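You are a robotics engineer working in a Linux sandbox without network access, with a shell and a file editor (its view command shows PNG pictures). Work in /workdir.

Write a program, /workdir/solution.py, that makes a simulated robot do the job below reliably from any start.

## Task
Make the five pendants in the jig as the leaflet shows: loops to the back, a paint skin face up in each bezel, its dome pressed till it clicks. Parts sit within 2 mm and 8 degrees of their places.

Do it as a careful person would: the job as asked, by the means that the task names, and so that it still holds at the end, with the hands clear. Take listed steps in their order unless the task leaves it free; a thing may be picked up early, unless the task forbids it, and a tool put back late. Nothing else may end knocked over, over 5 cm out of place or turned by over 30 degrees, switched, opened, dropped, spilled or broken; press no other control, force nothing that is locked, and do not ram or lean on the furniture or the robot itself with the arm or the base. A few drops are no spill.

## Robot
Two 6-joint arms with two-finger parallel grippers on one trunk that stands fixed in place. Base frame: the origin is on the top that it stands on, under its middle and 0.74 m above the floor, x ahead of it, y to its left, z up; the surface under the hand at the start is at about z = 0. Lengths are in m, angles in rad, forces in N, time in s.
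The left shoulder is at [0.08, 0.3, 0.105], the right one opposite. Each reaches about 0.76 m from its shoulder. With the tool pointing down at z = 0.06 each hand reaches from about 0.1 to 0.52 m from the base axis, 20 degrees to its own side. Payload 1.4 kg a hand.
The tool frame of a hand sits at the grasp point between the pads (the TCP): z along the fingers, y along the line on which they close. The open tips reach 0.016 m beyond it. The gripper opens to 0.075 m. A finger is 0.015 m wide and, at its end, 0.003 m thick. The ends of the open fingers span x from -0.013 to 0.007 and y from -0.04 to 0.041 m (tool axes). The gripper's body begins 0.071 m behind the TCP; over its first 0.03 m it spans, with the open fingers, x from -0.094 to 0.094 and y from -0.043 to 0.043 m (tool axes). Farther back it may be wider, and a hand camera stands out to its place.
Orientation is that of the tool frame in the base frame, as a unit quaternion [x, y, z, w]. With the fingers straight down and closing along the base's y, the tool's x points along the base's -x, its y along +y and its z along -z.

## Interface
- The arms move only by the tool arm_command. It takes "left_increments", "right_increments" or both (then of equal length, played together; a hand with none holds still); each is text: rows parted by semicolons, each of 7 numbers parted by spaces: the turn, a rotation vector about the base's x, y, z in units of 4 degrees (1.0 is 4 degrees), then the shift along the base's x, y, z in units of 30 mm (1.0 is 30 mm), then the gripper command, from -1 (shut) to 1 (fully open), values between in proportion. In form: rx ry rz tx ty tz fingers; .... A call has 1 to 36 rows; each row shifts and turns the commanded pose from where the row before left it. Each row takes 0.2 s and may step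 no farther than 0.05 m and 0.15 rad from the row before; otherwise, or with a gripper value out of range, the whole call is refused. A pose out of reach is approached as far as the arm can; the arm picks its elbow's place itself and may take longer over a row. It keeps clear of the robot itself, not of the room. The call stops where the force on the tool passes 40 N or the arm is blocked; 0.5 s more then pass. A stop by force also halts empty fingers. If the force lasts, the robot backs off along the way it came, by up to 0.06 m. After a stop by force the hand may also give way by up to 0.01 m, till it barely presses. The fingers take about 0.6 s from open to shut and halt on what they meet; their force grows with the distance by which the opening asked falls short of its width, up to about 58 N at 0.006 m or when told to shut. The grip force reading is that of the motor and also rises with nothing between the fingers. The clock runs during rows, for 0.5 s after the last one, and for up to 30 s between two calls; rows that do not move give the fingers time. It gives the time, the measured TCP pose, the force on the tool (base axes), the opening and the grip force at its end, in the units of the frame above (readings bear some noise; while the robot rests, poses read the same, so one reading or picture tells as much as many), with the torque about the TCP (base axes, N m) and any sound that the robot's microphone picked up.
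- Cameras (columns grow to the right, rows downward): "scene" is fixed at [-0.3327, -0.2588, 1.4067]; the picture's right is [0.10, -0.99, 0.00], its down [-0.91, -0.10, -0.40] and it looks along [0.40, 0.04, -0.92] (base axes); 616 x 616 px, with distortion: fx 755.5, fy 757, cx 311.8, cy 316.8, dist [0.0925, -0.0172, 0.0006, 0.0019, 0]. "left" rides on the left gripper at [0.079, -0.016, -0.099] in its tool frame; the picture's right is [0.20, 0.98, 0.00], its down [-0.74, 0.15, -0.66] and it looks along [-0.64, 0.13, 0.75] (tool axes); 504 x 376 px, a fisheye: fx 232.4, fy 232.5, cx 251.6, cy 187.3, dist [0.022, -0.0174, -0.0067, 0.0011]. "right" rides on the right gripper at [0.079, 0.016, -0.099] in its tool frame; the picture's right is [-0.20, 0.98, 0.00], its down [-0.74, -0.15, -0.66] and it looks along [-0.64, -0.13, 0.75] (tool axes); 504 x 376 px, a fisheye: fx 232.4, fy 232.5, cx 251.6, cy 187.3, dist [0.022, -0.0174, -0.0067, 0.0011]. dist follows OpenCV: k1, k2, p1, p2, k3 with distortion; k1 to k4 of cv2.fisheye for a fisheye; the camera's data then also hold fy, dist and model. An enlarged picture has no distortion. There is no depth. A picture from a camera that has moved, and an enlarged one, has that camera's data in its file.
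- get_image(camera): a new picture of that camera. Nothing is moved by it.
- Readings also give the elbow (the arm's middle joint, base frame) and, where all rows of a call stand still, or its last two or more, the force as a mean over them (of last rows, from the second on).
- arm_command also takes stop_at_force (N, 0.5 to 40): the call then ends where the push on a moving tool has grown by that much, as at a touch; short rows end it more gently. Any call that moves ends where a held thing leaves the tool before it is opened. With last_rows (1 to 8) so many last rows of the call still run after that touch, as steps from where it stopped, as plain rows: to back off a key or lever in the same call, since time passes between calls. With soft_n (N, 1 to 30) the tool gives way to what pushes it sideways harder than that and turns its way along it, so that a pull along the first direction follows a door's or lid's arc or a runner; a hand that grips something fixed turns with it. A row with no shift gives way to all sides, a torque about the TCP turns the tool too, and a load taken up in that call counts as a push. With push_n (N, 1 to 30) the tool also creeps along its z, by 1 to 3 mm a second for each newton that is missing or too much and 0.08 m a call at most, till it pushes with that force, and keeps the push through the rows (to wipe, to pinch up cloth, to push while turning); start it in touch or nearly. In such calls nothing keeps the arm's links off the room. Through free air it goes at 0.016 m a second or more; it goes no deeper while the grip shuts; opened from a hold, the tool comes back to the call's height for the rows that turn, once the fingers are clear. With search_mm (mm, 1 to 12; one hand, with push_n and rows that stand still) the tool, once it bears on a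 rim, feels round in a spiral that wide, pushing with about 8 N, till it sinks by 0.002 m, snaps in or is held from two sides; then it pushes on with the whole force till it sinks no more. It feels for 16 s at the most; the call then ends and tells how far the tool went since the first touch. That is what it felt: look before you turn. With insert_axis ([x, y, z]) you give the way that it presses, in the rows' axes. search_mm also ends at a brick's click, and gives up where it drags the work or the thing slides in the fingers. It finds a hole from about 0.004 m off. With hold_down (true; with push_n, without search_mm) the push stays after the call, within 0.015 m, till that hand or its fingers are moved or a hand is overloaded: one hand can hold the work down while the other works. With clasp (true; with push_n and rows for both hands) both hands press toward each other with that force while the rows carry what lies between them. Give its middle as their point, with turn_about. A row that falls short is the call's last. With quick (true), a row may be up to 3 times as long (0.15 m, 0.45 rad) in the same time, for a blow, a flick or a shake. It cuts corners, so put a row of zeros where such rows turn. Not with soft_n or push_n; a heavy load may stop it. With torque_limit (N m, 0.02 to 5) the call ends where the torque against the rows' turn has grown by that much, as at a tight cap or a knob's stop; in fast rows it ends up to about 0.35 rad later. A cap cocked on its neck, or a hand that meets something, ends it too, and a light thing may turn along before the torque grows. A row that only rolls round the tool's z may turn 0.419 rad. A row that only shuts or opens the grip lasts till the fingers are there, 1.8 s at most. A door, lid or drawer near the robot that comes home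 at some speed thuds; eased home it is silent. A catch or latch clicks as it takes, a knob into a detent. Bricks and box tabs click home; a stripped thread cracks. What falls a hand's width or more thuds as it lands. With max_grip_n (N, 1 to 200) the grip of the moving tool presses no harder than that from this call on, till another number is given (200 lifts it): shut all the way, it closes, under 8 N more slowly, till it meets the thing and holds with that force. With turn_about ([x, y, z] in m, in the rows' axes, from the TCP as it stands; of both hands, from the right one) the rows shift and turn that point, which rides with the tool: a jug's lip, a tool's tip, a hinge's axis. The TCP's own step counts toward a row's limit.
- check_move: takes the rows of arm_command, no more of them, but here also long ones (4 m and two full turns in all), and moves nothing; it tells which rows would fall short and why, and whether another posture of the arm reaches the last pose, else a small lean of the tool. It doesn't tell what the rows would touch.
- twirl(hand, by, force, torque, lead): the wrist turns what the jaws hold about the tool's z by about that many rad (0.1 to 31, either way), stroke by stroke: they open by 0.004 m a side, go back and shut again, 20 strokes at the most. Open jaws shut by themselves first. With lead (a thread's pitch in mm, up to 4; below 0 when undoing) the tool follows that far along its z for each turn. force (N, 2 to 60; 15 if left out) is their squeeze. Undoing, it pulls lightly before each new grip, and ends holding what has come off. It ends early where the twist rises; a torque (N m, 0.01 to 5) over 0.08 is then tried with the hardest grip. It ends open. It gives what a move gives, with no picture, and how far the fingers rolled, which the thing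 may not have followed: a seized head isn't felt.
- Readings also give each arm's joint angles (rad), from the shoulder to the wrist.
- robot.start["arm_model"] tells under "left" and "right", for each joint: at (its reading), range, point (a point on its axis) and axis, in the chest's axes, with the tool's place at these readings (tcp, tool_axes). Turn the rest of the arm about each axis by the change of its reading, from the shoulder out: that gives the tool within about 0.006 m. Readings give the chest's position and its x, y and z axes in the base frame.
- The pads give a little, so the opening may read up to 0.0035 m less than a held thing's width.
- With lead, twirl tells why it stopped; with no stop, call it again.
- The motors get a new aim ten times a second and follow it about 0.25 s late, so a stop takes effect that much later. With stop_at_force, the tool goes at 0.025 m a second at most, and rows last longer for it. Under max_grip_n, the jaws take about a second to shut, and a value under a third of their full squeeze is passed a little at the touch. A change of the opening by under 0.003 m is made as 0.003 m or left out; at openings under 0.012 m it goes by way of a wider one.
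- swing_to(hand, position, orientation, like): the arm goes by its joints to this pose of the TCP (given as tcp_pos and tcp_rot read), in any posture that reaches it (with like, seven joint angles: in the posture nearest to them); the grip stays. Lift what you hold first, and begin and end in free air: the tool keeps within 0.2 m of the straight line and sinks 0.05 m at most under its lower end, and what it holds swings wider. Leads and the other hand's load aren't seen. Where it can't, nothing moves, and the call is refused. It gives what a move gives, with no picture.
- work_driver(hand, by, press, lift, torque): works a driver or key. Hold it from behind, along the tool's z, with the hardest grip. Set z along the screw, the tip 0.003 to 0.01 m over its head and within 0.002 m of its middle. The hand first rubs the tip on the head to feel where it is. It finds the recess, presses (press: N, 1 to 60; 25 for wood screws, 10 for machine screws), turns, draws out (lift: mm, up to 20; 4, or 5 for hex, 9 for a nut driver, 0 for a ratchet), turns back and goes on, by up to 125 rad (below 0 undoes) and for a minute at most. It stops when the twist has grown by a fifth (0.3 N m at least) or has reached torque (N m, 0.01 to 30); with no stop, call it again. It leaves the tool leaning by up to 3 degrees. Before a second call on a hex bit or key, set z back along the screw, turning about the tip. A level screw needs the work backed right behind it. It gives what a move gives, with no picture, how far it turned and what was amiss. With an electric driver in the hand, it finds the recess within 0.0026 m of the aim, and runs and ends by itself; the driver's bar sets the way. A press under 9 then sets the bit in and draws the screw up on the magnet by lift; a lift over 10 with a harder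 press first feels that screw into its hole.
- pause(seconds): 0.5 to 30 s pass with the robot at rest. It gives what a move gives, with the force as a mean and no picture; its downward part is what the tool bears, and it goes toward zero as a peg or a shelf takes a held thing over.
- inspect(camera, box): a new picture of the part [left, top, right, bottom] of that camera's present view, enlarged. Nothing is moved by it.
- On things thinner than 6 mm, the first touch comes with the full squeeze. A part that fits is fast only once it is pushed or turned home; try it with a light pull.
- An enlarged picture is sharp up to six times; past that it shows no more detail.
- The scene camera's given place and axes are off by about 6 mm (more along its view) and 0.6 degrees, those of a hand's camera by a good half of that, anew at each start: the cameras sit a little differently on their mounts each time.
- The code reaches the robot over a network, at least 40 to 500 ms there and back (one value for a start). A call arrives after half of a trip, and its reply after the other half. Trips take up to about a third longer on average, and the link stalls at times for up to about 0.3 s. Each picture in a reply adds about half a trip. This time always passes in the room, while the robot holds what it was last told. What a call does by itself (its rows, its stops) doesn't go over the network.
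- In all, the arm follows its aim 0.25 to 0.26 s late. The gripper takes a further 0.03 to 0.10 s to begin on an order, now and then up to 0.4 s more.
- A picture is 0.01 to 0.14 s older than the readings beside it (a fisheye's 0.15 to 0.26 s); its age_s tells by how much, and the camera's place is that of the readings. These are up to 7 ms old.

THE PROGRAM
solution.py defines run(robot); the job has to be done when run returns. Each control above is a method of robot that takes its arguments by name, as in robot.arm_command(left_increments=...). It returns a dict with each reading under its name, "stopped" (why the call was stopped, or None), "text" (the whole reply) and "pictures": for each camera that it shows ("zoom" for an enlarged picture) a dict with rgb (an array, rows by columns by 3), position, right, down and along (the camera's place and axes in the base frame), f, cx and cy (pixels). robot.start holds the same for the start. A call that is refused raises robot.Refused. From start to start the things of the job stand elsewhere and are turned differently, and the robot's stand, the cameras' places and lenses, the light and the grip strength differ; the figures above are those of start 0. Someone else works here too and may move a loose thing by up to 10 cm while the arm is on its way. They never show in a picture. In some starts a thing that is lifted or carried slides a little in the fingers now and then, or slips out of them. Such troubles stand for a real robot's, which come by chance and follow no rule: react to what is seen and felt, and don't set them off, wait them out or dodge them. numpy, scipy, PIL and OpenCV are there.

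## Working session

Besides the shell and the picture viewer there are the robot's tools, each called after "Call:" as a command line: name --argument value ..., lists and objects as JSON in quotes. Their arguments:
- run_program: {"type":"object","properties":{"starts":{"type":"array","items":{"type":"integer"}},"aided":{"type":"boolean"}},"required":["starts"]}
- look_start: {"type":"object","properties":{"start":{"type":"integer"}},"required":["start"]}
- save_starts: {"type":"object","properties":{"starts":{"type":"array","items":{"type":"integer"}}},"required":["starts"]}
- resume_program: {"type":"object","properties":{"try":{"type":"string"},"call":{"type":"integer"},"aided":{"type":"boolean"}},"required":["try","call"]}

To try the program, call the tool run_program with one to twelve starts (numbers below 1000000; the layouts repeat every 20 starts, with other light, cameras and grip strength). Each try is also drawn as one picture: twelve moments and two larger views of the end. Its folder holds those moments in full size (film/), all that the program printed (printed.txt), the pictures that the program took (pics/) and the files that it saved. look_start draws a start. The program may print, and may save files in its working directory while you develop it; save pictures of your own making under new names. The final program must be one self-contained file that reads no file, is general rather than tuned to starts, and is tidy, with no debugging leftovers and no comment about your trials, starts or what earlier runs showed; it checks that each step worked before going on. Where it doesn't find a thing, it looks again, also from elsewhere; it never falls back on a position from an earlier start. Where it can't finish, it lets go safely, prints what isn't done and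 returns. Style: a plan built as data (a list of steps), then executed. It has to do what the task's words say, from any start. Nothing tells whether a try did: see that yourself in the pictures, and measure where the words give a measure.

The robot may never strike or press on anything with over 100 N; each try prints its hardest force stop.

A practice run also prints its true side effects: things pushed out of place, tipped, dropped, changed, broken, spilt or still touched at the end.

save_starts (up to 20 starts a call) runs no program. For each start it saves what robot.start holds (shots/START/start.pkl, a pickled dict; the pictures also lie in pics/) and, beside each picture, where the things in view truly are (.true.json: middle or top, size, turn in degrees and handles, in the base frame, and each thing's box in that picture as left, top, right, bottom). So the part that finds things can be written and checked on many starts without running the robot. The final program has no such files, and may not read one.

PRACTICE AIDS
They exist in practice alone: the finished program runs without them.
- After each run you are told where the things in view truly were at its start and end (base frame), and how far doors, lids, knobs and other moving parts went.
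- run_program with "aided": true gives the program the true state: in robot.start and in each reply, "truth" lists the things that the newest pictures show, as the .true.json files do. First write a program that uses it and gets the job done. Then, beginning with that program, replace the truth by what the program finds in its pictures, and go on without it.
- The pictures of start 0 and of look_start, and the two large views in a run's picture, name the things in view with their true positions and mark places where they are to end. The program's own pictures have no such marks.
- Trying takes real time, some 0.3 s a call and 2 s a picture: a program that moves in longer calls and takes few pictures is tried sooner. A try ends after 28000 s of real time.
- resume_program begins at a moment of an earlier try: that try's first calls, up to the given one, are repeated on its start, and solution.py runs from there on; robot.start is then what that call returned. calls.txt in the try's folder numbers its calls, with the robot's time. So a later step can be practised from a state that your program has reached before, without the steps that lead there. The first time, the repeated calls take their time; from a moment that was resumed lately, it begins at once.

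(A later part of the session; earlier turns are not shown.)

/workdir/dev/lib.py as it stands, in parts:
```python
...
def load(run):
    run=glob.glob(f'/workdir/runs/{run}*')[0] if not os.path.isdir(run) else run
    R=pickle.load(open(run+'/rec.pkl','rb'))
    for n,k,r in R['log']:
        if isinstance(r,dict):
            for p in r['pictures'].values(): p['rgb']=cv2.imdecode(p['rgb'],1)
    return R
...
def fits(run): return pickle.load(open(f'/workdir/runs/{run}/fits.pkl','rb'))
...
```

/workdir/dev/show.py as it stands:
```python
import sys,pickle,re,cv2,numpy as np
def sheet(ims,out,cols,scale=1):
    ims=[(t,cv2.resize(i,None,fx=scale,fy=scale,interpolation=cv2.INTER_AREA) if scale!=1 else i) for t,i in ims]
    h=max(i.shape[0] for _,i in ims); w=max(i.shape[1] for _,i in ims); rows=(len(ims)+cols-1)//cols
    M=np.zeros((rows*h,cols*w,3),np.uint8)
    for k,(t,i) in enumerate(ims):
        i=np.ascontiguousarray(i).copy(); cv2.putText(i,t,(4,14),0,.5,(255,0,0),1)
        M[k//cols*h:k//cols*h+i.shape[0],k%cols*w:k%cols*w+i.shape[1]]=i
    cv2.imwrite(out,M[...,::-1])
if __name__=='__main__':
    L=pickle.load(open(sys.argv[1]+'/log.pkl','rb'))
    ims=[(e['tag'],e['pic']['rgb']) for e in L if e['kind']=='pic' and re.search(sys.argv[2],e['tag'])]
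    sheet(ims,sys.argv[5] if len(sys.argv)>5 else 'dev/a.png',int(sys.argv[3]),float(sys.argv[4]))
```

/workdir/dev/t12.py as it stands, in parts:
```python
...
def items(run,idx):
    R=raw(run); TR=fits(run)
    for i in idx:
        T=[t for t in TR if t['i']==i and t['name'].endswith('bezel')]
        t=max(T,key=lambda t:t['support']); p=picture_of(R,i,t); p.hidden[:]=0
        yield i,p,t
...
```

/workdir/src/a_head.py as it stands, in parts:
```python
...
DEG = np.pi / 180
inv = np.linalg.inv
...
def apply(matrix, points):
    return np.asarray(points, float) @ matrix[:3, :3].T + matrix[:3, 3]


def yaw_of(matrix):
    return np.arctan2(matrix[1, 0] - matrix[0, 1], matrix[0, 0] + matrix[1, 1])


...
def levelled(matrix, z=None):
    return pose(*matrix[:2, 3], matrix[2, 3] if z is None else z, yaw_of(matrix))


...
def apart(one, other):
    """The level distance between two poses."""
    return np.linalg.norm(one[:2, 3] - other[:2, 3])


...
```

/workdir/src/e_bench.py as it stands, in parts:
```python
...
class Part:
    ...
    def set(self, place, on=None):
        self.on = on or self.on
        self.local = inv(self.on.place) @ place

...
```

```bash
cd /workdir; head -c 29000 src/f_work.py
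```

```text
# ------------------------------------------------------------------ getting about

HOVER = 25 * MM
ROOM = 10 * MM      # between the hand and the robot itself, as a rule


def leaning(degrees):
    """A lean of the hand about the line on which it closes; above zero its body goes away from the camera."""
    return twist([-degrees * DEG, 0, 0, 0, 0, 0])


def within(hand, goal, across, height):
    """Whether the hand is at a goal; the limits also hold for the rim of a part between its fingers."""
    miss = untwist(inv(goal) @ hand)
    shift = (hand - goal)[:3, 3]
    return (np.linalg.norm(shift[:2]) < across and abs(miss[2]) * 20 * MM < across
            and abs(shift[2]) < height and np.linalg.norm(miss[:2]) * 20 * MM < height)


class Scout(Bench):
    """Moves the arms, one at a time, and finds things."""

    def __init__(self, robot):
        super().__init__(robot)
        self.away = set(self.arms)      # the arms that are not parked
        self.reach = {}
        self.failed_searches = Counter()

    def park(self, arm):
        if arm in self.away:
            arm.open_to(FULL_OPENING)
            arm.travel(arm.station(0, 0.22, 0.12))
            self.away.remove(arm)

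    def make_room(self, arm):
        for other in self.arms:
            if other is not arm:
                self.park(other)

    def use(self, arm):
        """Gets an arm ready for work: the other one is parked, and its camera knows the fingertips."""
        self.make_room(arm)
        self.away.add(arm)
        for bearing, radius, z in ((0, 0.22, 0.12), (0, 0.3, 0.09), (40, 0.3, 0.09), (20, 0.2, 0.07),
                                   (55, 0.2, 0.07), (-20, 0.28, 0.12), (60, 0.3, 0.14)):
            if not arm.knows_tips:
                arm.open_to(FULL_OPENING)
                arm.travel(arm.station(arm.inward * bearing * DEG, radius, z))
                arm.find_tips()
        if not arm.knows_tips:
            raise Trouble(f"the {arm.side} camera cannot make out its fingertips")

    def reaches(self, arm, hand, room=ROOM):
        """Whether an arm can work at a pose, with this much room to spare."""
        key = arm, room, (hand.round(4) + 0).tobytes()
        if key not in self.reach:
            self.reach[key] = arm.spans(hand) and self.has_room(arm, hand, room)
        return self.reach[key]

    def has_room(self, arm, hand, room):
        """Near its foot, the mast or the other arm, the robot is asked whether the hand is clear of it."""
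        across = arm.inward * hand[1, 3] > 0.05
        if min(arm.radius(hand), np.linalg.norm(hand[:2, 3])) > 0.2 and not across:
            return True
        self.make_room(arm)
        tighter = pose(*(room * unit(arm.foot - hand[:2, 3]) * (-1 if across else 1)), -3 * MM) @ hand
        return arm.clear([raised(hand, HOVER + arm.RISE)]
                         + [tighter @ pose(yaw=side * room / 0.12) for side in (1, -1)])

    def steer(self, arm, goal, look, across, height, easing=0.15):
        """Lowers the hand onto goal() and looks, again and again, till it is truly there."""
        for attempt in range(9):
            arm.lower(goal())
            look()
            slack = 1 + easing * max(attempt - 2, 0)
            if within(arm.hand, goal(), slack * across, slack * height):
                return
        raise Trouble(f"the {arm.side} hand does not settle where it should")

    def lookouts(self):
        """Moves the hands from one high view to the next; gives each arm as it arrives."""
        for bearing, radius in ((0, 0.22), (50, 0.22), (-50, 0.24), (25, 0.3), (-80, 0.26), (60, 0.33)):
            for arm in self.arms[::-1]:
                goal = arm.station(arm.inward * bearing * DEG, radius, 0.12)
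                work_there = any(fixture.place is not None and apart(fixture.place, goal) < 0.3
                                 for fixture in self.fixtures)
                if bearing >= 0 or work_there:
                    self.make_room(arm)
                    self.away.add(arm)
                    arm.travel(goal)
                    yield arm

    def survey(self):
        """Finds the jig, the boards and the parts; the hands look where the scene camera cannot."""
        def unseen():
            return [fixture for fixture in self.fixtures if fixture.place is None]

        def notice(picture, x, y):
            for fixture in unseen():
                self.notice_fixture(picture, fixture, pose(x, y, 0, -np.pi / 2), 0.2)

        self.make_room(None)
        lookouts = self.lookouts()
        while unseen():
            for y in (-0.42, -0.14, 0.14, 0.42):
                if unseen():
                    notice(self.scene_view(pose(0.23, y), 0.33), 0.23, y)
            if unseen():
                arm = next(lookouts, None)
                if arm is None:
                    raise Trouble(f"the {unseen()[0].name} is nowhere to be seen")
                notice(arm.view(ring(levelled(arm.hand, 0), 0.3)), *arm.hand[:2, 3])
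        for board in self.boards:
            self.notice_parts(self.scene_view(board.place, 0.17), board.place, 0.13, [POST_TOP], on_posts=True)
        for spot in self.bare_spots():
            if len(self.known()) < len(self.parts):
                self.look_over(spot)

    def bare_spots(self):
        """The middles of those halves of the boards that have bare posts, the barest first."""
        halves = Counter((board, np.sign(post[0, 3])) for board, post in self.bare_posts())
        return [board.place @ pose(70 * MM * side) for (board, side), _ in halves.most_common()]

    def look_over(self, spot, stray=None):
        """Looks for missing parts round a spot with the hand that is nearer to it."""
        arm = min(self.arms, key=lambda arm: arm.radius(spot) + 0.05 * (arm not in self.away))
        self.use(arm)
        arm.open_to(FULL_OPENING)
        bearing, radius = np.clip(arm.bearing(spot), -1.4, 1.4), np.clip(arm.radius(spot) + 0.03, 0.2, 0.35)
        arm.travel(arm.station(bearing, radius, 0.1))
        fixture = self.nearest_fixture(spot)
        if fixture.distance(spot) < 40 * MM and not self.register(arm, fixture):
            self.notice_fixture(arm.view(ring(levelled(spot, 0), 0.3)), fixture, fixture.place, 0.12)
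            self.register(arm, fixture)
        picture = arm.view(ring(levelled(spot, 0), 0.13))
        self.notice_parts(picture, spot, 0.1, [POST_TOP, BOARD_TOP / 2], on_posts=stray is None)
        if stray and stray.missing:
            self.notice_stray(picture, stray, spot, 0.085)

    def look_from_scene(self, spot):
        self.make_room(None)
        fixture = self.nearest_fixture(spot)
        self.notice_fixture(self.scene_view(fixture.place, 0.28), fixture, fixture.place, 0.12)
        self.notice_parts(self.scene_view(spot, 0.16), spot, 0.11, [BOARD_TOP])

    def search(self, part):
        """Looks for a missing part, where it is likely and then all over; it yields at each sighting."""
        likely = self.bare_spots()
        if part.left_at is not None:
            likely = [pose(y=y * MM) @ part.left_at for y in (0, 50, -50)]
        elif part.on is not None:
            likely.sort(key=lambda spot: apart(spot, part.place))
        ys = [fixture.place[1, 3] for fixture in self.fixtures]
        all_over = [pose(x, y) for x in (0.13, 0.3) for y in np.arange(min(ys) - 0.15, max(ys) + 0.24, 0.16)]
        all_over.sort(key=lambda spot: apart(spot, likely[0]) if likely else 0)
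        by_hand, from_scene = partial(self.look_over, stray=part), self.look_from_scene
        if self.failed_searches[part] < 2:
            for look, spots in ((by_hand, likely), (from_scene, all_over), (by_hand, all_over)):
                for spot in spots:
                    look(spot)
                    if not part.missing:
                        yield
        self.failed_searches[part] += 1
        self.misleading.clear()
        raise Trouble(f"the {part.name} is nowhere to be seen")


# ------------------------------------------------------------------ handling the parts

# For each kind, in metres.  tips, highest: how far above its underside the fingertips take it, as a rule
# and at the most.  barrier: how far above its seat the fence or rim round it ends.  drop: how far above
# its seat it is let go at the least.  across: how well it has to be centred for that.
Handling = namedtuple("Handling", "tips highest barrier drop across")
HANDLING = {"bezel": Handling(4.5 * MM, 7.0 * MM, FENCE_HEIGHT, 1.7 * MM, 0.7 * MM),
            "skin": Handling(0.6 * MM, 1.7 * MM, RIM - FLOOR, 1.5 * MM, 0.9 * MM),
            "dome": Handling(4.0 * MM, 5.5 * MM, RIM - FLOOR - HEIGHTS["skin"], 4.5 * MM, 0.9 * MM)}

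# turn and lean: of the hand against the part.  spare: between an open finger and the part.
# hand: its pose in the part's frame.  cost: how awkward the grip is.
Grip = namedtuple("Grip", "turn lean spare hand cost")
LEANS = (0, -6, 8, -12, 16, -18, 24)
SPARES = (7 * MM, 3.5 * MM)
NEAT, AWKWARD, BLOCKED = 1.7, 4.2, 8.0      # costs; only a neat grip will do for seating a part

# How a part is carried.  spin is its turn against where it is to rest: on a post of a board or,
# where post is None, in its seat.
Carry = namedtuple("Carry", "arm grip spin fixture post")


def tip_corners(hand, opening):
    return apply(hand, [(x * opening / 2, y * TIP_HALF_WIDTH, 0) for x in (-1, 1) for y in (-1, 1)])


class Worker(Scout):
    """Carries out the steps."""

    def __init__(self, robot):
        super().__init__(robot)
        self.carry = None

    # Choosing how to carry

    def grip_on(self, part, place, obstacles, turn, lean, spare):
        """A grip on a part, raised as far as it may be to keep the fingers off what stands round it."""
        handling, width = HANDLING[part.kind], part.width(turn)
        hand = pose(z=handling.tips, yaw=turn) @ leaning(lean)
        x, y, z = apply(inv(place @ hand), obstacles).T
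        above = np.maximum(z, 0)
        in_the_way = ((np.abs(x) > width / 2 - 2 * MM) & (np.abs(x) < width / 2 + spare + 5 * MM + 0.2 * above)
                      & (y > -7.5 * MM) & (y < 7.5 * MM + 0.87 * above))
        lift = max([0, *(z[in_the_way] + 0.8 * MM)]
                   + [self.floor(pose(*corner)) - corner[2] - 1.0 * MM
                      for corner in tip_corners(place @ hand, width + 2 * spare)])
        excess = max(handling.tips + lift - handling.highest, 0)
        skew = 0 if part.shape is ROUND else round(abs(wrap(turn, np.pi / 2)), 3)
        cost = (abs(lean) / (8 if part.kind == "skin" else 10) + 2 * (spare < SPARES[0])
                + (2 + skew / 2 if skew else 0) + (BLOCKED + 2 * excess / MM if excess else 0))
        return Grip(turn, lean, spare, raised(hand, lift - excess), cost)

    def grips(self, part, place):
        turns = np.arange(0, 360, 15) * DEG
        if part.kind == "bezel":        # the fingers keep off the loop
            turns = turns[np.abs(np.cos(turns)) > 0.7]
        obstacles = self.obstacles(part)
        obstacles = obstacles[np.linalg.norm(obstacles - place[:3, 3], axis=1) < 60 * MM]
        return [self.grip_on(part, place, obstacles, *style) for style in product(turns, LEANS, SPARES)]

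    def way(self, part, start, end, grips, most=NEAT, room=ROOM):
        """The best arm, grip of at most this cost and spin that take a part between two poses, or None."""
        arms = [arm for arm in self.arms if max(arm.radius(start), arm.radius(end)) < arm.LONGEST]
        ends = {spin: end @ pose(yaw=spin) for spin in np.arange(0, 2 * np.pi - DEG, part.period or 15 * DEG)}
        options = []
        for arm, grip in product(arms, [grip for grip in grips if grip.cost <= most]):
            cost = (grip.cost + arm.strain(start @ grip.hand) + 0.3 * (arm not in self.away)
                    + 0.3 * abs(np.sin(grip.turn)) * (part.kind == "bezel"))
            options += [(cost + arm.strain(ends[spin] @ grip.hand), arm, grip, spin) for spin in ends]
        for _, arm, grip, spin in sorted(options, key=lambda option: option[0]):
            if all(self.reaches(arm, place @ grip.hand, room) for place in (start, ends[spin])):
                return arm, grip, spin
        return None

    def choose(self, part):
        """How to carry a part: straight to its seat if that can be done, else to an empty post, or None."""
        self.reach.clear()
        seat, grips = self.seat(part), self.grips(part, part.place)
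        if way := self.way(part, part.place, seat, grips):
            return Carry(*way, self.jig, None)
        empty = sorted(self.bare_posts(), key=lambda spot: apart(spot[0].place @ spot[1], seat))
        demands = ((0, ROOM), (NEAT, ROOM), (AWKWARD, ROOM), (BLOCKED, ROOM / 3), (np.inf, ROOM / 3))
        for demand, turn, (board, post) in product(demands, (0, 75, -75) if part.period else (0,), empty):
            post = post @ pose(yaw=turn * DEG - np.pi / 2 - yaw_of(board.place))
            there = board.place @ post
            if way := self.way(part, part.place, there, grips, *demand):
                if self.way(part, there, seat, self.grips(part, there)):
                    return Carry(*way, board, post)
        return None

    def stance(self, place, turns):
        """An arm that can work at a pose with one of these turns, and the hand's pose against it."""
        self.reach.clear()
        arms = sorted(self.arms, key=lambda arm: arm not in self.away)
        for lean, arm, turn in product(LEANS[:4], arms, turns):
            hand = pose(yaw=turn * DEG) @ leaning(lean)
            if self.reaches(arm, place @ hand):
                self.use(arm)
                return arm, hand
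        raise Trouble("no arm reaches the nest")

    # Picking

    def sight(self, arm, part, sigma, radius, levels=()):
        """Measures a part that lies under the hand; where it does not show, that pose is not tried again."""
        picture = arm.view(part.solid(radius / MM + 3))
        if part.kind == "dome" and part.on is self.jig:
            self.mask_others(picture, part)
        seen = self.locate(picture, part, sigma, radius, levels)
        if not seen:
            arm.failed.append(arm.hand)
        return seen

    def approach(self, part):
        """Brings the open hand over a part and measures it afresh; tells whether it is there."""
        arm, grip = self.carry[:2]
        self.use(arm)
        arm.open_to(part.width(grip.turn) + 2 * SPARES[0])
        goal = part.place @ grip.hand
        arm.lower(raised(goal, max(HOVER, arm.SAFE_HEIGHT - goal[2, 3])))
        fixture = self.nearest_fixture(part.place)
        if fixture.distance(part.place) < 40 * MM:
            self.register(arm, fixture)
        if not self.sight(arm, part, (1, 10, 10, 1.5), 24 * MM, LEVELS):
            self.doubt(part)
        return not part.missing

    def suits(self, part, most):
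        """Fits the chosen grip to the part as it was last measured; tells whether it still serves."""
        arm, chosen = self.carry[:2]
        grip = self.grip_on(part, part.place, self.obstacles(part), *chosen[:3])
        self.carry = self.carry._replace(grip=grip)
        goal = part.place @ grip.hand
        return (grip.cost <= most and abs(yaw_of(inv(arm.hand) @ goal)) < 20 * DEG
                and self.reaches(arm, goal, ROOM / 5))

    def pick(self, part, attempt):
        def look():
            if not self.sight(arm, part, (0.7, 3, 3, 1.5), 5 * MM):
                raise Trouble(f"the {part.name} is not where it was")

        arm, grip = self.carry[:2]
        arm.open_to(part.width(grip.turn) + 2 * grip.spare)
        above = max(other.solid()[:, 2].max() for other in [part, *self.contents(part)]) + 4 * MM
        above -= (part.place @ grip.hand)[2, 3]
        self.steer(arm, lambda: raised(part.place @ grip.hand, above), look, grip.spare / 2, 3 * MM)
        self.steer(arm, lambda: part.place @ grip.hand, look, 1.2 * MM, 0.9 * MM, 0.15 * (1 + attempt))
        arm.grip()
        if arm.opening > part.width(grip.turn) + 2 * MM:
            self.let_go(arm)
            self.doubt(part)
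            raise Trouble(f"the fingers meet something wider than the {part.name}")
        part.set(part.place, arm)
        part.local[0, 3] = 0
        part.done.clear()
        arm.rise(HOVER + 5 * MM)
        self.check_grip(arm, part)
        turn = 20 * DEG if grip.cost <= NEAT else 50 * DEG
        if not self.locate(arm.view(part.solid(8)), part, (1.5, 3, 0.8, 1.5), 4 * MM, turn=turn):
            raise Trouble(f"the {part.name} cannot be made out in the hand")

    def fetch(self, part, attempt):
        """Finds a part and picks it up in a grip that suits where it goes next."""
        search, costs = self.search(part), [NEAT, AWKWARD, BLOCKED, np.inf]
        while costs:
            if part.missing:
                next(search)
            self.carry = self.choose(part)
            if self.carry is None:
                if self.level(part.place) == POST_TOP:
                    break
                self.doubt(part)
            elif self.approach(part) and self.suits(part, costs.pop(0)):
                return self.pick(part, attempt)
        raise Trouble(f"no grip suits the {part.name}")

    def check_grip(self, arm, part):
        if not arm.holds():
            raise Trouble(f"the {part.name} has slipped out of the hand")

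    def follow(self, picture, part):
        """Measures a held part again if it has slid in the fingers; a dome is too faint for that."""
        if part.kind == "dome":
            return
        unmoved = fit(picture, part.model, part.place, spread(0.1, 0.1, 0.1, 0.05), 0.4 * MM).support > FAIR
        if not unmoved and not self.locate(picture, part, (2, 3, 1, 2), 6 * MM):
            raise Trouble(f"the {part.name} cannot be made out in the hand")

    # Placing

    def look_at_nest(self, arm, part):
        """Measures the hand against the nest and against the bezel in it; gives the picture."""
        picture = self.view_nest(arm, part)
        bezel, bare = self.bezel(part), picture.hidden.copy()
        if part is not bezel:
            self.mask(picture, [other for other in self.known(bezel) if other.kind != "dome"])
            found = fit(picture, bezel.model, levelled(bezel.place, JIG_TOP), spread(0.2, 1, 0.5, 0.1), 2 * MM)
            if found.support < LIKELY:
                raise Trouble(f"the {bezel.name} cannot be made out in its nest")
            bezel.set(found.pose)
            picture.hidden = bare
        return picture

    def put(self, part):
        """Carries the held part to its seat or post and lets go of it there."""
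        arm, _, spin, fixture, post = self.carry
        handling = HANDLING[part.kind]
        barrier, least = (handling.barrier, handling.drop) if post is None else (0, 1.7 * MM)

        def rest():
            return (self.seat(part) if post is None else fixture.place @ post) @ pose(yaw=spin)

        def goal(height=None):
            if height is None:
                height = max(least, barrier + 1.3 * MM - tip_corners(inv(part.local), arm.opening)[:, 2].min())
            return raised(rest(), height) @ inv(part.local)

        def look(widely=False):
            self.check_grip(arm, part)
            if widely or post is not None:
                self.follow(arm.view(part.solid(8)), part)
                if not self.register(arm, fixture):
                    raise Trouble(f"the {arm.side} hand cannot make out the {fixture.name}")
            else:
                self.follow(self.look_at_nest(arm, part), part)
            if tilt_of(goal()) > 35 * DEG or arm.margin(goal()) < 0.03:
                raise Trouble(f"the {part.name} sits too far askew in the hand")

        arm.lower(goal(barrier + 20 * MM))
        look(widely=True)
        self.steer(arm, lambda: goal(barrier + 6 * MM), look, 1.5 * MM, 2.5 * MM)
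        self.steer(arm, goal, look, handling.across if post is None else 1.5 * MM, 1.4 * MM)
        self.release(part, rest())
        self.let_go(arm)

    def let_go(self, arm):
        arm.grip(arm.opening + 12 * MM)
        arm.rise(HOVER)

    def set_aside(self, part):
        """Lays the held part down on a free spot of the table."""
        arm = part.on
        spots = [arm.station(bearing * DEG, radius, 0) for bearing in range(-85, 86, 5)
                 for radius in (0.2, 0.23, 0.26, 0.29, 0.32, 0.35)]
        free = [spot for spot in spots
                if spot[0, 3] < self.jig.place[0, 3] + 0.08 and np.linalg.norm(spot[:2, 3]) > 0.2
                and all(apart(other.place, spot) > 70 * MM for other in self.known(part))]
        spot = max(free, key=lambda spot: min(self.nearest_fixture(spot).distance(spot), 45 * MM)
                   - 0.01 * apart(spot, self.jig.place))
        low = apply(inv(arm.hand), part.solid())[:, 2].min()
        for height in (10 * MM, 1 * MM):
            arm.lower(raised(spot, height - min(low, 0)))
        self.release(part, levelled(part.place, 0))
        self.let_go(arm)

    # Checking and mending

    def visit(self, part):
        """Brings an open hand over a part's nest; gives its arm."""
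        place = levelled(self.seat(self.bezel(part))) @ pose(z=RIM)
        arm, hand = self.stance(place, (0, 30, -30))
        arm.open_to(55 * MM)
        arm.lower(raised(place @ hand, HOVER))
        if not self.register(arm, self.jig):
            raise Trouble(f"the {arm.side} hand cannot make out the jig")
        return arm

    def is_seated(self, arm, part, slack=1.0):
        """Looks whether a part lies in its seat, and notes where it is."""
        picture = self.look_at_nest(arm, part)
        bezel, seat = self.bezel(part), self.seat(part)
        if (part.kind == "skin" and self.lies_flat(picture, part)
                or part.kind == "dome" and self.is_glazed(picture, bezel)):
            part.set(seat, bezel)
            part.missing = False
            return True
        part.set(levelled(part.place, seat[2, 3]), self.jig)
        if part.kind == "dome":
            self.mask_others(picture, part)
        sigma = (0.5, 3, 2, 0.3) if part is bezel else (3, 3, 2, 2)
        part.missing = not self.locate(picture, part, sigma, 20 * MM, [JIG_TOP + RIM])
        miss = inv(seat) @ part.place
        if (part is not bezel or part.missing or np.linalg.norm(miss[:2, 3]) > slack * 1.2 * MM
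                or abs(yaw_of(miss)) > slack * 4 * DEG or tilt_of(miss) > 4 * DEG or miss[2, 3] > 1.8 * MM):
            return False
        part.set(levelled(part.place, JIG_TOP))
        return True

    def tuck(self, part, turns):
        """Closes the fingers on a part just above its bezel's rim, so that an edge resting there slips in."""
        def rim():
            return levelled(self.bezel(part).place, JIG_TOP + RIM + 2.5 * MM)

        arm, hand = self.stance(rim(), turns)
        width = part.width(yaw_of(hand))
        arm.open_to(width + 22 * MM)
        arm.lower(raised(rim() @ hand, HOVER))
        self.register(arm, self.jig)
        for height, across, up in ((14 * MM, 3 * MM, 3 * MM), (0, 0.7 * MM, 0.6 * MM)):
            self.steer(arm, lambda: raised(rim() @ hand, height), lambda: self.look_at_nest(arm, part), across, up)
        arm.grip(width + 0.5 * MM)
        self.let_go(arm)
        return arm

    def settles(self, arm, part, slack):
        """Whether a part that was let go at its nest is seated, if need be after tucking it in."""
        if self.is_seated(arm, part, slack):
            return True
        for turns in ((0,), (90, -90)):
            astray = part.kind != "dome" if part.missing else apart(part.place, self.seat(part)) > 8 * MM
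            if part.kind == "bezel" or astray:
                break
            if self.is_seated(self.tuck(part, turns), part, slack):
                return True
        return False

    def back_off(self):
        """Takes the hands straight up out of the work, and notes a part that has slipped out."""
        for arm in self.away:
            arm.play([raised(arm.aim, max(arm.CARRY_HEIGHT - arm.hand[2, 3], 0))] * 3)
        if self.held() and not self.held().on.holds():
            part = self.held()
            self.release(part, part.place)
            part.missing = True

    def clear_away(self):
        """Puts down what is still held and parks the hands."""
        try:
            if self.held():
                self.set_aside(self.held())
            self.make_room(None)
        except Trouble as trouble:
            print(f"The hands are not parked: {trouble}.")

    # The steps

    def seat_part(self, part, attempt):
        """Brings a part into its seat, by way of a post if need be."""
        slack = min(1 + 0.15 * attempt, 1.6)
        if part.on is not None and part is not self.held() and apart(part.place, self.seat(part)) < 30 * MM:
            if self.settles(self.visit(part), part, slack):
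                return
        for _ in range(3):
            if part is not self.held():
                self.fetch(part, attempt)
            self.put(part)
            if self.carry.post is None and self.settles(self.carry.arm, part, slack):
                return
            if self.carry.post is None:
                break
        raise Trouble(f"the {part.name} did not come to rest in its seat")

    def press(self, dome, attempt):
        """Presses a dome with the shut fingertips till it clicks."""
        def top():
            return levelled(self.seat(dome)) @ pose(z=HEIGHTS["dome"] + 7 * MM)

        if attempt > 1:
            self.tuck(dome, (0,) if attempt % 2 else (90, -90))
        arm, hand = self.stance(top(), (0, 30, -30))
        arm.grip()
        arm.lower(raised(top() @ hand, 12 * MM))
        if attempt:
            self.register(arm, self.jig)
        self.look_at_nest(arm, dome)
        self.steer(arm, lambda: top() @ hand, lambda: self.look_at_nest(arm, dome), 1.2 * MM, 2.5 * MM)
        heard = arm.push_down(36 if attempt else 28)
        arm.rise(HOVER)
        if not re.search("snap|click", heard):
            dome.done.clear()
            raise Trouble(f"the {dome.name} did not click")

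    def check(self, bezel, attempt):
        """Looks whether a finished pendant still sits well in its nest."""
        if not self.is_seated(self.visit(bezel), bezel, min(1.2 + 0.15 * attempt, 1.7)):
            bezel.done.clear()
            raise Trouble(f"the {bezel.name} has shifted in its nest")
```

```bash
cd /workdir; tail -c +29001 src/f_work.py; cat dev/x10.py; cat dev/build.py; cat dev/x8.py
```

```text
PICK,TRIP=30,-30
def trip(s,part,force):
    arm=part.on
    spot=min((pose(x*MM,67*MM,-JIG_TOP) for x in (-76,76)),key=lambda p:abs(arm.radius(s.jig.place@p)-.3))
    def snap(): arm.view(ring(arm.hand,45*MM))
    def at(y,z,lean=TRIP): return s.jig.place@spot@pose(0,y,z)@leaning(lean)
    body=apply(part.local,np.vstack([hull(part.shape,part.growth,0,HEIGHTS[part.kind]),part.model.edges(np.array([0,0,1.]))[0]]))
    low=min(apply(leaning(TRIP-t),body)[:,2].min() for t in (0,15,30,45)); front=-apply(leaning(TRIP),body)[:,1].min()
    h=max(2.5*MM-low,25*MM); y0=front+8*MM
    arm.lower(at(10*MM,50*MM,0)); s.check_grip(arm,part); s.register(arm,s.jig)
    arm.travel(at(y0,h+30*MM)); arm.lower(at(y0,h+10*MM)); arm.lower(at(y0,h)); snap()
    r=arm.play([arm.aim]*2,max_grip_n=force)
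    step=-s.jig.place[:3,1]*(y0+14*MM)
    for half in range(2):
        r=arm.play([pose(*(step/2*k/5))@arm.aim for k in (1,2,3,4,5,5)]); snap(); print('sweep',(1000*(inv(s.jig.place@spot)@arm.hand)[:3,3]).round(1),round(h*1000),arm.halted)
    arm.rise(15*MM); snap()
    arm.move([at(y*MM,h+15*MM) for y in (0,15,30,45,45)]); arm.lower(at(45*MM,18*MM)); snap()
    s.release(part,levelled(at(45*MM,0),0)); s.let_go(arm); snap()
    return at(45*MM,0)
def run(robot):
    global LEANS
    w=Worker(robot); w.survey(); usual=LEANS
    for name,force in NAMES:
        part=min((p for p in w.parts if p.name==name and not p.done),key=lambda p:abs(min(a.radius(p.place) for a in w.arms)-.28))
        try:
            home=min(w.posts(),key=lambda b:apart(b[0].place@b[1],part.place))
            LEANS=(PICK,); G=[g for g in w.grips(part,part.place) if g.cost<4]; LEANS=usual
            arms=sorted(w.arms,key=lambda a:a.radius(w.jig.place))[:1+(abs(w.jig.place[1,3])<.15)]
            O=sorted(((a,g) for a in arms for g in G),key=lambda o:o[1].cost+o[0].strain(part.place@o[1].hand)+abs(np.sin(o[1].turn))*(part.kind=='bezel'))
            o=next((o for o in O if w.reaches(o[0],part.place@o[1].hand)),None)
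            if not o: print('skip',name); continue
            w.carry=Carry(*o,0,w.jig,None); print(name,o[0].side,round(o[1].turn/DEG))
            w.approach(part); w.suits(part,9); w.pick(part,0)
            there=trip(w,part,force); part.done.add('x'); arm=o[0]
            arm.open_to(FULL_OPENING); arm.travel(raised(levelled(there),45*MM)); w.register(arm,w.jig); arm.view(ring(there,50*MM))
            # clear the spot: back to its own post, whichever side is up
            part.missing=False; part.done.add('x')
            f=w.measure(arm.view(ring(there,50*MM)),part,levelled(there,0),(3,10,10,3),30*MM,turn=np.pi); print('found %.2f'%f.support,(f.pose[:3,3]*1000).round())
            part.set(f.pose)
            way=w.way(part,part.place,home[0].place@home[1]@pose(yaw=-np.pi/2-yaw_of(home[0].place)),w.grips(part,part.place),9)
            w.carry=Carry(*way,home[0],home[1]@pose(yaw=-np.pi/2-yaw_of(home[0].place))); w.approach(part); w.suits(part,9); w.pick(part,0); part.done.add('x'); w.put(part); part.on is not None and w.carry.arm.view(part.solid(10))
        except Trouble as t:
            print('TROUBLE',name,t); w.back_off()
            if w.held(): w.set_aside(w.held())
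            part.done.add('x')
    w.make_room(None)
NAMES=[(n,4) for n in ('pink round skin','purple square skin','orange square skin','green oval skin','clear square dome','clear oval dome','clear round dome','silver square bezel','silver round bezel','copper oval bezel')]
import sys,glob
src=''.join(open(f).read() for f in sorted(glob.glob('/workdir/src/*.py')))
if sys.argv[1:]==['final']: out=src
else:
    for f in sys.argv[1:]: src+='\n'+open(f).read()
    out=src+'\n_SOURCE=%r\n'%src+open('/workdir/dev/trace.py').read()+open('/workdir/dev/rec.py').read()
compile(out,'solution','exec'); open('/workdir/solution.py','w').write(out); print(len(src.splitlines()),'lines')

_put=Worker.put
def _bad_put(s,part):
    s.dropped=getattr(s,'dropped',set()); robot=s.robot
    rng=np.random.default_rng(int(abs(robot.start['left_tcp_pos'][0]*1e4+robot.start['right_tcp_pos'][1]*1e7))+s.parts.index(part))
    if part not in s.dropped and rng.random()<DROP:
        s.dropped.add(part); arm=part.on
        goal=(s.seat(part) if s.carry.post is None else s.carry.fixture.place@s.carry.post)@pose(yaw=s.carry.spin)@inv(part.local)
        route=arm.route(arm.corrected(goal,-1)); route=[arm.within_limits(p) for p in route+route[-1:]*2]; k=int(rng.integers(min(3,len(route)-3),len(route)-2)); route=route[:k+3]
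        key,text=list(arm.rows(route).items())[0]; rows=text.split('; '); g=2*(arm.opening+4*MM)/FULL_OPENING-1
        rows=[r if i<k else ' '.join(r.split()[:6]+['%.4f'%g]) for i,r in enumerate(rows)]
        reply=robot.arm_command(**{key:'; '.join(rows)}); arm.note(reply); arm.aim=arm.read if reply['stopped'] else route[-1]; arm.grip()
        raise Trouble('DROPPED at %d/%d'%(k,len(route)))
    _put(s,part)
Worker.put=_bad_put
DROP=0.35
```

```bash
cd /workdir/dev; OMP_NUM_THREADS=1 python3 snaps.py 033_start18 20 200 8 0.4; grep PRINT ../runs/033_start18/trace.txt | head -30; cat snaps.py
```

```text
19 PRINT pink round skin right 315
41 PRINT sweep [ 2.9 11.2 20.7] 25 None
43 PRINT sweep [ 0.6  2.8 24.2] 25 None
55 PRINT found 0.95 [ 363. -108.   -3.]
85 PRINT purple square skin left 0
113 PRINT sweep [-3.9  7.  19.1] 25 None
115 PRINT sweep [-1.9 -5.  22.7] 25 None
127 PRINT found 1.00 [361.  35.  -2.]
154 PRINT orange square skin right 90
178 PRINT sweep [ 2.5 10.  20.4] 25 None
180 PRINT sweep [ 1.3 -1.8 23.4] 25 None
192 PRINT found 0.98 [ 364. -108.   -5.]
"""snaps.py RUN lo hi cols scale: the pictures that no fit used"""
from lib import *
run=sys.argv[1]; R=raw(run); TR=fits(run); used={t['i'] for t in TR}
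idx=[i for i,(n,k,r) in enumerate(R['log']) if n=='inspect' and i not in used and int(sys.argv[2])<=i<=int(sys.argv[3])]
sheet([(str(i),picture_of(R,i).rgb.astype(np.uint8)) for i in idx],'a.png',int(sys.argv[4]),float(sys.argv[5]))
```

View /workdir/dev/a.png

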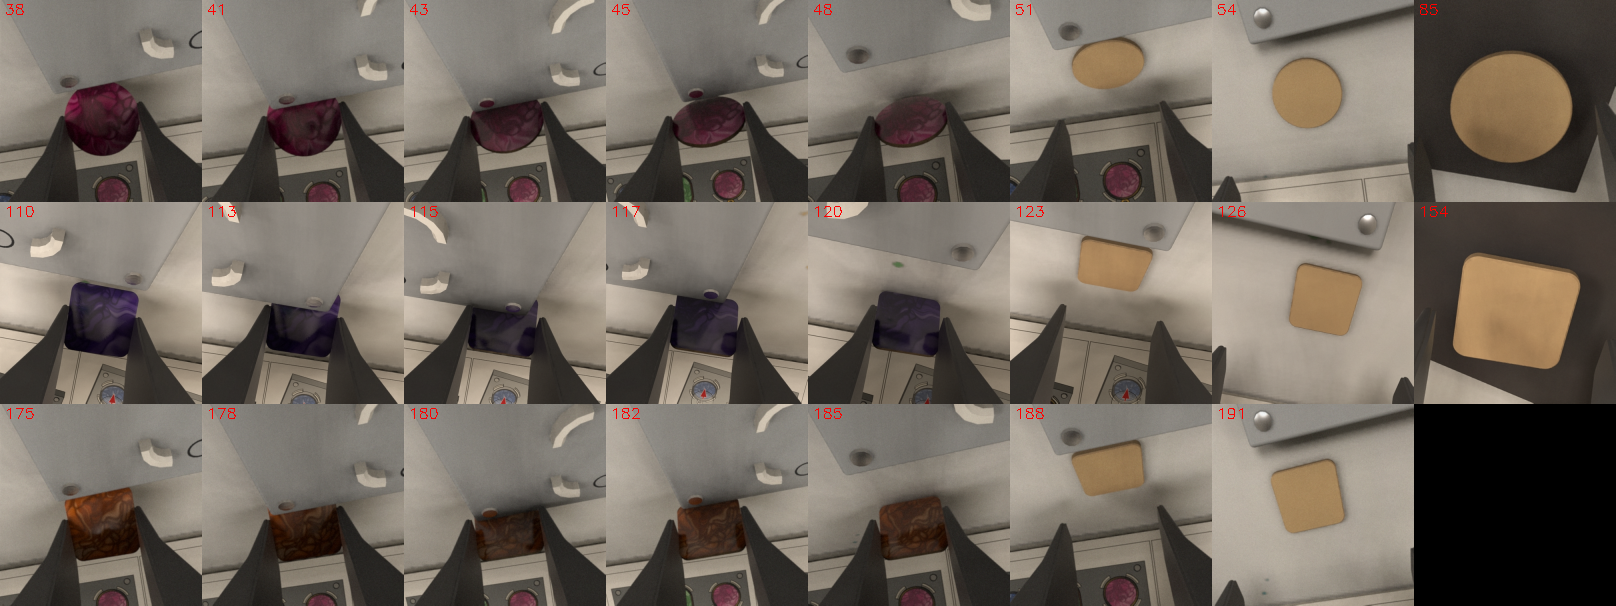

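```bash
cd /workdir/dev; OMP_NUM_THREADS=1 python3 snaps.py 033_start0 20 400 8 0.4; grep PRINT ../runs/033_start0/trace.txt | head -30; ls ../runs/033_start0; tail -20 ../runs/033_start0/printed.txt
```

```text
10 PRINT pink round skin right 0
33 PRINT sweep [ 1.4  6.6 22. ] 25 None
35 PRINT sweep [ 0.9 -1.9 26.4] 25 None
47 PRINT found 0.98 [ 365. -212.   -2.]
79 PRINT purple square skin right 180
101 PRINT sweep [ 2.5 12.  24.7] 25 None
103 PRINT sweep [ 1.1 -0.8 26.8] 25 None
115 PRINT found 0.99 [ 366. -211.   -4.]
calls.txt
film
film.png
fits.pkl
pics
printed.txt
rec.pkl
solution.py
trace.txt
pink round skin right 0
sweep [ 1.4  6.6 22. ] 25 None
sweep [ 0.9 -1.9 26.4] 25 None
found 0.98 [ 365. -212.   -2.]
purple square skin right 180
sweep [ 2.5 12.  24.7] 25 None
sweep [ 1.1 -0.8 26.8] 25 None
found 0.99 [ 366. -211.   -4.]
Traceback (most recent call last):
  File "solution.py", line 1923, in run
    try: _run(rec)
         ~~~~^^^^^
  File "solution.py", line 1828, in run
    w.carry=Carry(*way,home[0],home[1]@pose(yaw=-np.pi/2-yaw_of(home[0].place))); w.approach(part); w.suits(part,9); w.pick(part,0); part.done.add('x'); w.put(part); part.on is not None and w.carry.arm.view(part.solid(10))
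            ~~~~~^^^^^^^^^^^^^^^^^^^^^^^^^^^^^^^^^^^^^^^^^^^^^^^^^^^^^^^^^^^^^^^
TypeError: Value after * must be an iterable, not NoneType
```

View /workdir/dev/a.png

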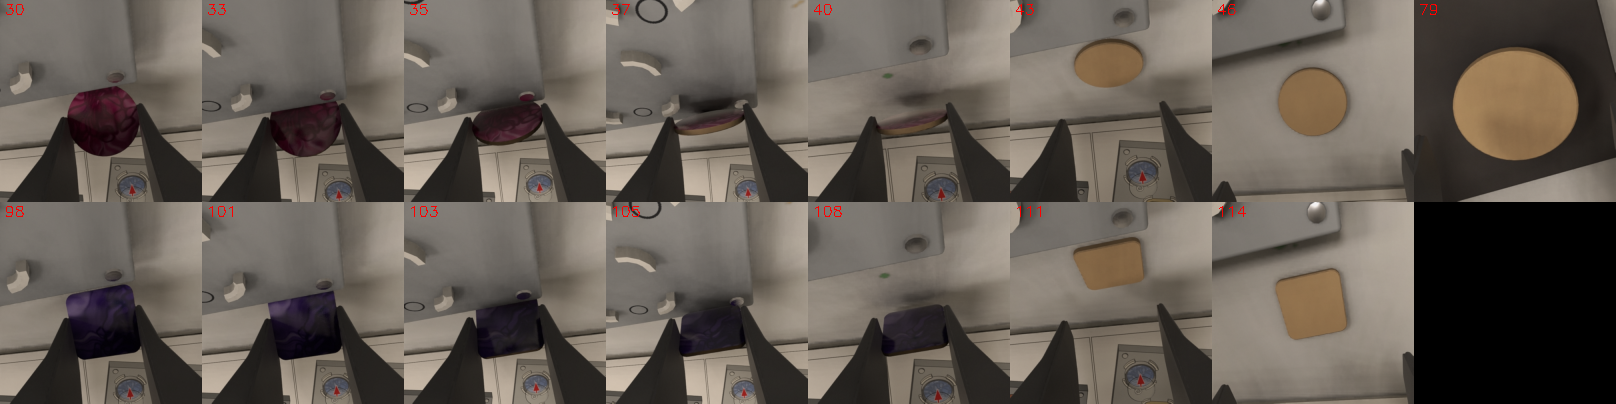

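```bash
cd /workdir/dev; cat lib.py | head -70; cat trace.py; ls ../shots/0 ../shots/0/pics; python3 - <<'E'
import json,glob
for f in sorted(glob.glob('/workdir/shots/0/pics/*scene*.true.json')):
    d=json.load(open(f)); print(type(d)); 
    for t in (d if isinstance(d,list) else d.get('things',d)): print(t if not isinstance(t,dict) else {k:v for k,v in t.items() if k!='box'})
E
```

```text
import sys,glob,pickle,json,time,os; sys.path.insert(0,'/workdir/dev')
for _f in sorted(glob.glob('/workdir/src/*.py')): exec(compile(open(_f).read(),_f,'exec'))
from show import sheet
def draw(p,items,k=1,mask=True):
    im=p.rgb.copy()
    if mask: im[p.hidden>0]=im[p.hidden>0]*[.8,.8,1]+[0,0,30]
    im=cv2.resize(np.clip(im,0,255).astype(np.uint8),None,fx=k,fy=k,interpolation=cv2.INTER_CUBIC)
    for n,(m,T) in enumerate(items):
        for u in seen_edges(p,m,T)[1]: cv2.circle(im,tuple(((u+.5)*k).astype(int).tolist()),0 if k<2 else 1,[(0,255,255),(255,0,0),(0,255,0),(255,0,255)][n%4],-1)
    return im
def six(T): d=untwist(T); return '[%5.1f %5.1f %5.1f | %6.2f %6.2f %6.2f]'%(*(d[:3]/DEG),*(d[3:]/MM))
def load(run):
    run=glob.glob(f'/workdir/runs/{run}*')[0] if not os.path.isdir(run) else run
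    R=pickle.load(open(run+'/rec.pkl','rb'))
    for n,k,r in R['log']:
        if isinstance(r,dict):
            for p in r['pictures'].values(): p['rgb']=cv2.imdecode(p['rgb'],1)
    return R
def pics(R): return [(i,k['camera'],list(r['pictures'].values())[0]) for i,(n,k,r) in enumerate(R['log']) if isinstance(r,dict) and r['pictures']]
import zlib
def raw(run): return pickle.load(open(glob.glob(f'/workdir/runs/{run}*')[0]+'/rec.pkl','rb'))
def picture_of(R,i,t=None):
    d=dict(list(R['log'][i][2]['pictures'].values())[0]); d['rgb']=cv2.imdecode(d['rgb'],1); p=Picture(d)
    if t: p.camera=t['camera']; p.hidden=np.frombuffer(zlib.decompress(t['hidden']),np.uint8).reshape(p.hidden.shape).copy()
    return p
def fits(run): return pickle.load(open(f'/workdir/runs/{run}/fits.pkl','rb'))
SH={'ro':ROUND,'ov':OVAL,'sq':SQUARE}

# ---- dev trace hooks
def _instrument(G,index,say):
    import sys,zlib
    TR=[]; ctx={}; inv=G['inv']; untwist=G['untwist']
    def six(T): d=untwist(T); return '[%5.1f %5.1f %5.1f | %6.2f %6.2f %6.2f]'%(*(d[:3]*57.2958),*(d[3:]*1000))
    def mname(m):
        for k in G['HEIGHTS']:
            for s in ('ROUND','OVAL','SQUARE'):
                if m is G['part_model'](k,G[s]): return s.lower()[:2]+'-'+k
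        return next((n for n,v in G.items() if v is m),'other')
    f0=G['fit']
    def fit_(p,m,guess,sigma,reach,start=None,**k):
        f=f0(p,m,guess,sigma,reach,start,**k); who=sys._getframe(1).f_code.co_name
        if who in('upright','aslant'): who='measure'
        TR.append(dict(i=index(),camera=p.camera,hidden=zlib.compress(p.hidden.tobytes(),1),name=mname(m),guess=guess,pose=f.pose,support=f.support,count=f.count,who=who,sigma=sigma))
        if who not in ('sightings','<genexpr>','notice_fixture','measure','seek'): say('   fit',mname(m),'%.2f/%d'%(f.support,f.count),six(inv(guess)@f.pose),who)
        return f
    G['fit']=fit_
    A=G['Arm']; l0=A.lower
    def lower(s,goal,*a,**k):
        l0(s,goal,*a,**k); say('lower',s.side[0],(goal[:3,3]*1000).round(1),six(inv(goal)@s.hand),'lag',(s.lag*1000).round(0).astype(int))
    A.lower=lower
    w0=G['within']
    def within(h,g,*a):
        r=w0(h,g,*a); say('within',six(inv(g)@h),r); return r
    G['within']=within
    p0=A.play
    def play(s,poses,**k):
        r=p0(s,poses,**k); extra=[l for l in r['text'].split('\n') if not G['re'].match(r'(time_s|left_|right_|chest|\w+ joints allow)',l)]
        if extra or k: say('play',k,'w %.1f'%(s.opening*1000),'F',r[s.side+'_contact_force'],'z %.1f'%(s.hand[2,3]*1000),(r['stopped'] or '')[:70],' | '.join(e for e in extra if not e.startswith('stopped'))[:200])
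        return r
    A.play=play
    W=G['Worker']; m0=W.measure
    def measure(s,picture,part,guess,*a,**k):
        n=len(TR); r=m0(s,picture,part,guess,*a,**k); T=[t for t in TR[n:] if t['name'][2]=='-'] or TR[n:]
        b=min(T,key=lambda t:abs(t['pose']-r.pose)[:3,3].sum()) if r.count else max(T,key=lambda t:t['support']); b['chosen']=True; fr=sys._getframe(1)
        say('   locate',b['name'],r.support>G['LIKELY'],'%.2f/%d'%(r.support,r.count),'x%d'%len(T),six(inv(guess)@r.pose),(fr.f_back if fr.f_code.co_name=='locate' else fr).f_code.co_name,'tilt %.0f z %.1f'%(G['tilt_of'](r.pose)*57.3,r.pose[2,3]*1000)); return r
    W.measure=measure
    F=G['Fixture']; k0=F.seek
    def seek(s,*a):
        n=len(TR); r=k0(s,*a); say('   fit',mname(s.model),'%.2f/%d'%(r.support,r.count),'x%d'%(len(TR)-n),six(inv(s.place)@r.pose) if r.count else '','register'); return r
    F.seek=seek
    n0=W.notice
    def notice(s,*a,**k):
        m=[p for p in s.parts if p.missing]; n0(s,*a,**k); ctx['w']=s
        for p in m:
            if not p.missing: say('   noticed',p.name,(p.place[:3,3]*1000).round(),round(G['yaw_of'](p.place)*57.3),sys._getframe(1).f_code.co_name)
    W.notice=notice
    c0=W.choose
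    def choose(s,part):
        c=c0(s,part); say('choose',part.name,'None' if c is None else '%s turn %.0f lean %d spare %.1f tips %.1f cost %.1f spin %.0f %s'%(c.arm.side,c.grip.turn*57.3,c.grip.lean,c.grip.spare*1000,c.grip.hand[2,3]*1000,c.grip.cost,c.spin*57.3,'seat' if c.post is None else 'POST')); return c
    W.choose=choose
    for n in ('approach','pick','put','is_seated','look_over','look_from_scene','tuck','set_aside','visit','press'):
        def mk(n,f):
            def g(s,*a,**k):
                ctx['w']=s; say('==',n,*[getattr(x,'name',getattr(x,'side','')) if not hasattr(x,'ndim') else (x[:2,3]*1000).round() for x in a]); r=f(s,*a,**k)
                if n=='is_seated': say('   ->',r,six(inv(s.seat(a[1]))@a[1].place))
                return r
            return g
        setattr(W,n,mk(n,getattr(W,n)))
    return TR,ctx
../shots/0:
pics
start.pkl

../shots/0/pics:
000_left.json
000_left.png
000_left.true.json
000_right.json
000_right.png
000_right.true.json
000_scene.json
000_scene.png
000_scene.true.json
<class 'dict'>
{'name': 'round bezel', 'centre': [0.184, -0.075, 0.02], 'size': [0.041, 0.049, 0.009], 'yaw': -101.0, 'tilt': 0, 'foot_top_z': [0.015, 0.024]}
{'name': 'round paint skin', 'centre': [0.204, -0.432, 0.016], 'size': [0.036, 0.036, 0.003], 'yaw': -93.0, 'tilt': 0, 'foot_top_z': [0.015, 0.018]}
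{'name': 'oval bezel', 'centre': [0.253, 0.122, 0.02], 'size': [0.035, 0.055, 0.009], 'yaw': -115.0, 'tilt': 0, 'foot_top_z': [0.015, 0.024]}
{'name': 'oval paint skin', 'centre': [0.296, 0.034, 0.016], 'size': [0.03, 0.042, 0.003], 'yaw': -114.0, 'tilt': 0, 'foot_top_z': [0.015, 0.018]}
{'name': 'round bezel', 'centre': [0.254, -0.1, 0.02], 'size': [0.041, 0.049, 0.009], 'yaw': -105.0, 'tilt': 0, 'foot_top_z': [0.015, 0.024]}
{'name': 'round paint skin', 'centre': [0.319, 0.1, 0.016], 'size': [0.036, 0.036, 0.003], 'yaw': -109.0, 'tilt': 0, 'foot_top_z': [0.015, 0.018]}
{'name': 'square bezel', 'centre': [0.207, -0.009, 0.02], 'size': [0.038, 0.046, 0.009], 'yaw': -102.0, 'tilt': 0, 'foot_top_z': [0.015, 0.024]}
{'name': 'square paint skin', 'centre': [0.213, -0.501, 0.016], 'size': [0.033, 0.033, 0.003], 'yaw': -78.0, 'tilt': 0, 'foot_top_z': [0.015, 0.018]}
{'name': 'square bezel', 'centre': [0.229, 0.056, 0.02], 'size': [0.038, 0.046, 0.009], 'yaw': -121.0, 'tilt': 0, 'foot_top_z': [0.015, 0.024]}
{'name': 'square paint skin', 'centre': [0.273, -0.032, 0.016], 'size': [0.033, 0.033, 0.003], 'yaw': -99.0, 'tilt': 0, 'foot_top_z': [0.015, 0.018]}
{'name': 'round glass dome', 'centre': [0.139, -0.51, 0.021], 'size': [0.036, 0.036, 0.012], 'yaw': -91.0, 'tilt': 0, 'foot_top_z': [0.015, 0.027]}
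{'name': 'oval glass dome', 'centre': [0.222, -0.571, 0.021], 'size': [0.03, 0.042, 0.012], 'yaw': -87.0, 'tilt': 0, 'foot_top_z': [0.015, 0.027]}
{'name': 'round glass dome', 'centre': [0.157, -0.649, 0.021], 'size': [0.036, 0.036, 0.012], 'yaw': -83.0, 'tilt': 0, 'foot_top_z': [0.015, 0.027]}
{'name': 'square glass dome', 'centre': [0.131, -0.441, 0.021], 'size': [0.033, 0.033, 0.012], 'yaw': -79.0, 'tilt': 0, 'foot_top_z': [0.015, 0.027]}
{'name': 'square glass dome', 'centre': [0.148, -0.58, 0.021], 'size': [0.033, 0.033, 0.012], 'yaw': -75.0, 'tilt': 0, 'foot_top_z': [0.015, 0.027]}
{'name': 'leaflet', 'centre': [0.506, -0.311, 0.133], 'size': [0.42, 0.193, 0.265], 'yaw': -98.0, 'tilt': 0, 'foot_top_z': [0.0, 0.265]}
```

```bash
cd /workdir/dev; cat > lf.py <<'E'
from lib import *
seen=set()
for run in sorted(glob.glob('/workdir/runs/02[0-6]_*')+glob.glob('/workdir/runs/018_*'))[::-1]:
    n=int(run.split('start')[1])%20
    if n in seen or not os.path.exists(run+'/fits.pkl'): continue
    T=pickle.load(open(run+'/fits.pkl','rb'))
    j=[t for t in T if t['name']=='JIG' and t['support']>.8]
    b=[t for t in T if t['name']=='BOARD' and t['support']>.9]
    if not j: continue
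    seen.add(n); J=levelled(j[len(j)//2]['pose'])
    d=json.load(open(f'/workdir/shots/{n}/pics/000_scene.true.json')); things=d if isinstance(d,list) else d.get('things')
    l=[t for t in things if t['name']=='leaflet']
    B=[]
    for t in b:
        q=inv(J)@t['pose']
        if all(apart(q,o)>.1 for o in B): B.append(q)
    print(n,(J[:2,3]*1000).round(),round(yaw_of(J)/DEG),[( (apply(inv(J),t['centre'])[:2]*1000).round(),t['yaw']-round(yaw_of(J)/DEG),t['size']) for t in l],[((q[:2,3]*1000).round(),round(yaw_of(q)/DEG)) for q in B])
E
OMP_NUM_THREADS=1 python3 lf.py
```

```text
14 [ 264. -285.] -88 [(array([ 46., 242.]), -5.0, [0.42, 0.193, 0.265])] [(array([272.,  -2.]), -9), (array([-320.,  -61.]), -6)]
13 [ 264. -280.] -90 [(array([ 60., 222.]), -6.0, [0.42, 0.193, 0.265])] [(array([-273.,  -22.]), 1), (array([276., -51.]), -21)]
12 [ 262. -277.] -90 [(array([-92., 245.]), -6.0, [0.42, 0.193, 0.265])] [(array([296., -10.]), 29), (array([-285.,  -57.]), 0)]
11 [ 267. -285.] -95 [] [(array([244., -64.]), -15), (array([-255., -121.]), 23)]
3 [262. -35.] -90 [] [(array([-297.,  -42.]), -2), (array([295., -26.]), -5)]
2 [264. 222.] -89 [(array([-91., 252.]), -7.0, [0.42, 0.193, 0.265])] [(array([250., -89.]), -12), (array([-298., -105.]), 21)]
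9 [ 261. -281.] -90 [(array([ 32., 239.]), -6.0, [0.42, 0.193, 0.265])] [(array([278., -87.]), -4), (array([-276.,  -30.]), 13)]
7 [ 263. -283.] -90 [(array([113., 229.]), -4.0, [0.42, 0.193, 0.265])] [(array([-302.,  -66.]), 14), (array([278., -56.]), -16)]
4 [ 260. -284.] -88 [(array([-20., 264.]), 3.0, [0.42, 0.193, 0.265])] [(array([297., -70.]), -28), (array([-265.,  -40.]), -8)]
17 [272. -70.] -90 [(array([106., 245.]), -5.0, [0.42, 0.193, 0.265])] [(array([-260.,   25.]), 1), (array([303., -96.]), -5)]
19 [ 262. -278.] -89 [(array([-20., 255.]), -10.0, [0.42, 0.193, 0.265])] [(array([298., -34.]), -17), (array([-309.,  -49.]), -21)]
16 [ 265. -284.] -90 [] [(array([-291.,  -65.]), 13), (array([291., -54.]), -25)]
1 [ 263. -286.] -90 [(array([-120.,  239.]), 0.0, [0.42, 0.193, 0.265])] [(array([-280.,  -71.]), 21), (array([ 262., -104.]), -24)]
5 [ 264. -183.] -90 [] [(array([-271.,  -41.]), 25), (array([279.,  -5.]), -22)]
15 [269. -71.] -90 [] [(array([-309.,  -39.]), -2), (array([279., -51.]), -11)]
10 [ 265. -181.] -90 [] [(array([-273.,  -71.]), -10), (array([309.,  -4.]), 7)]
```

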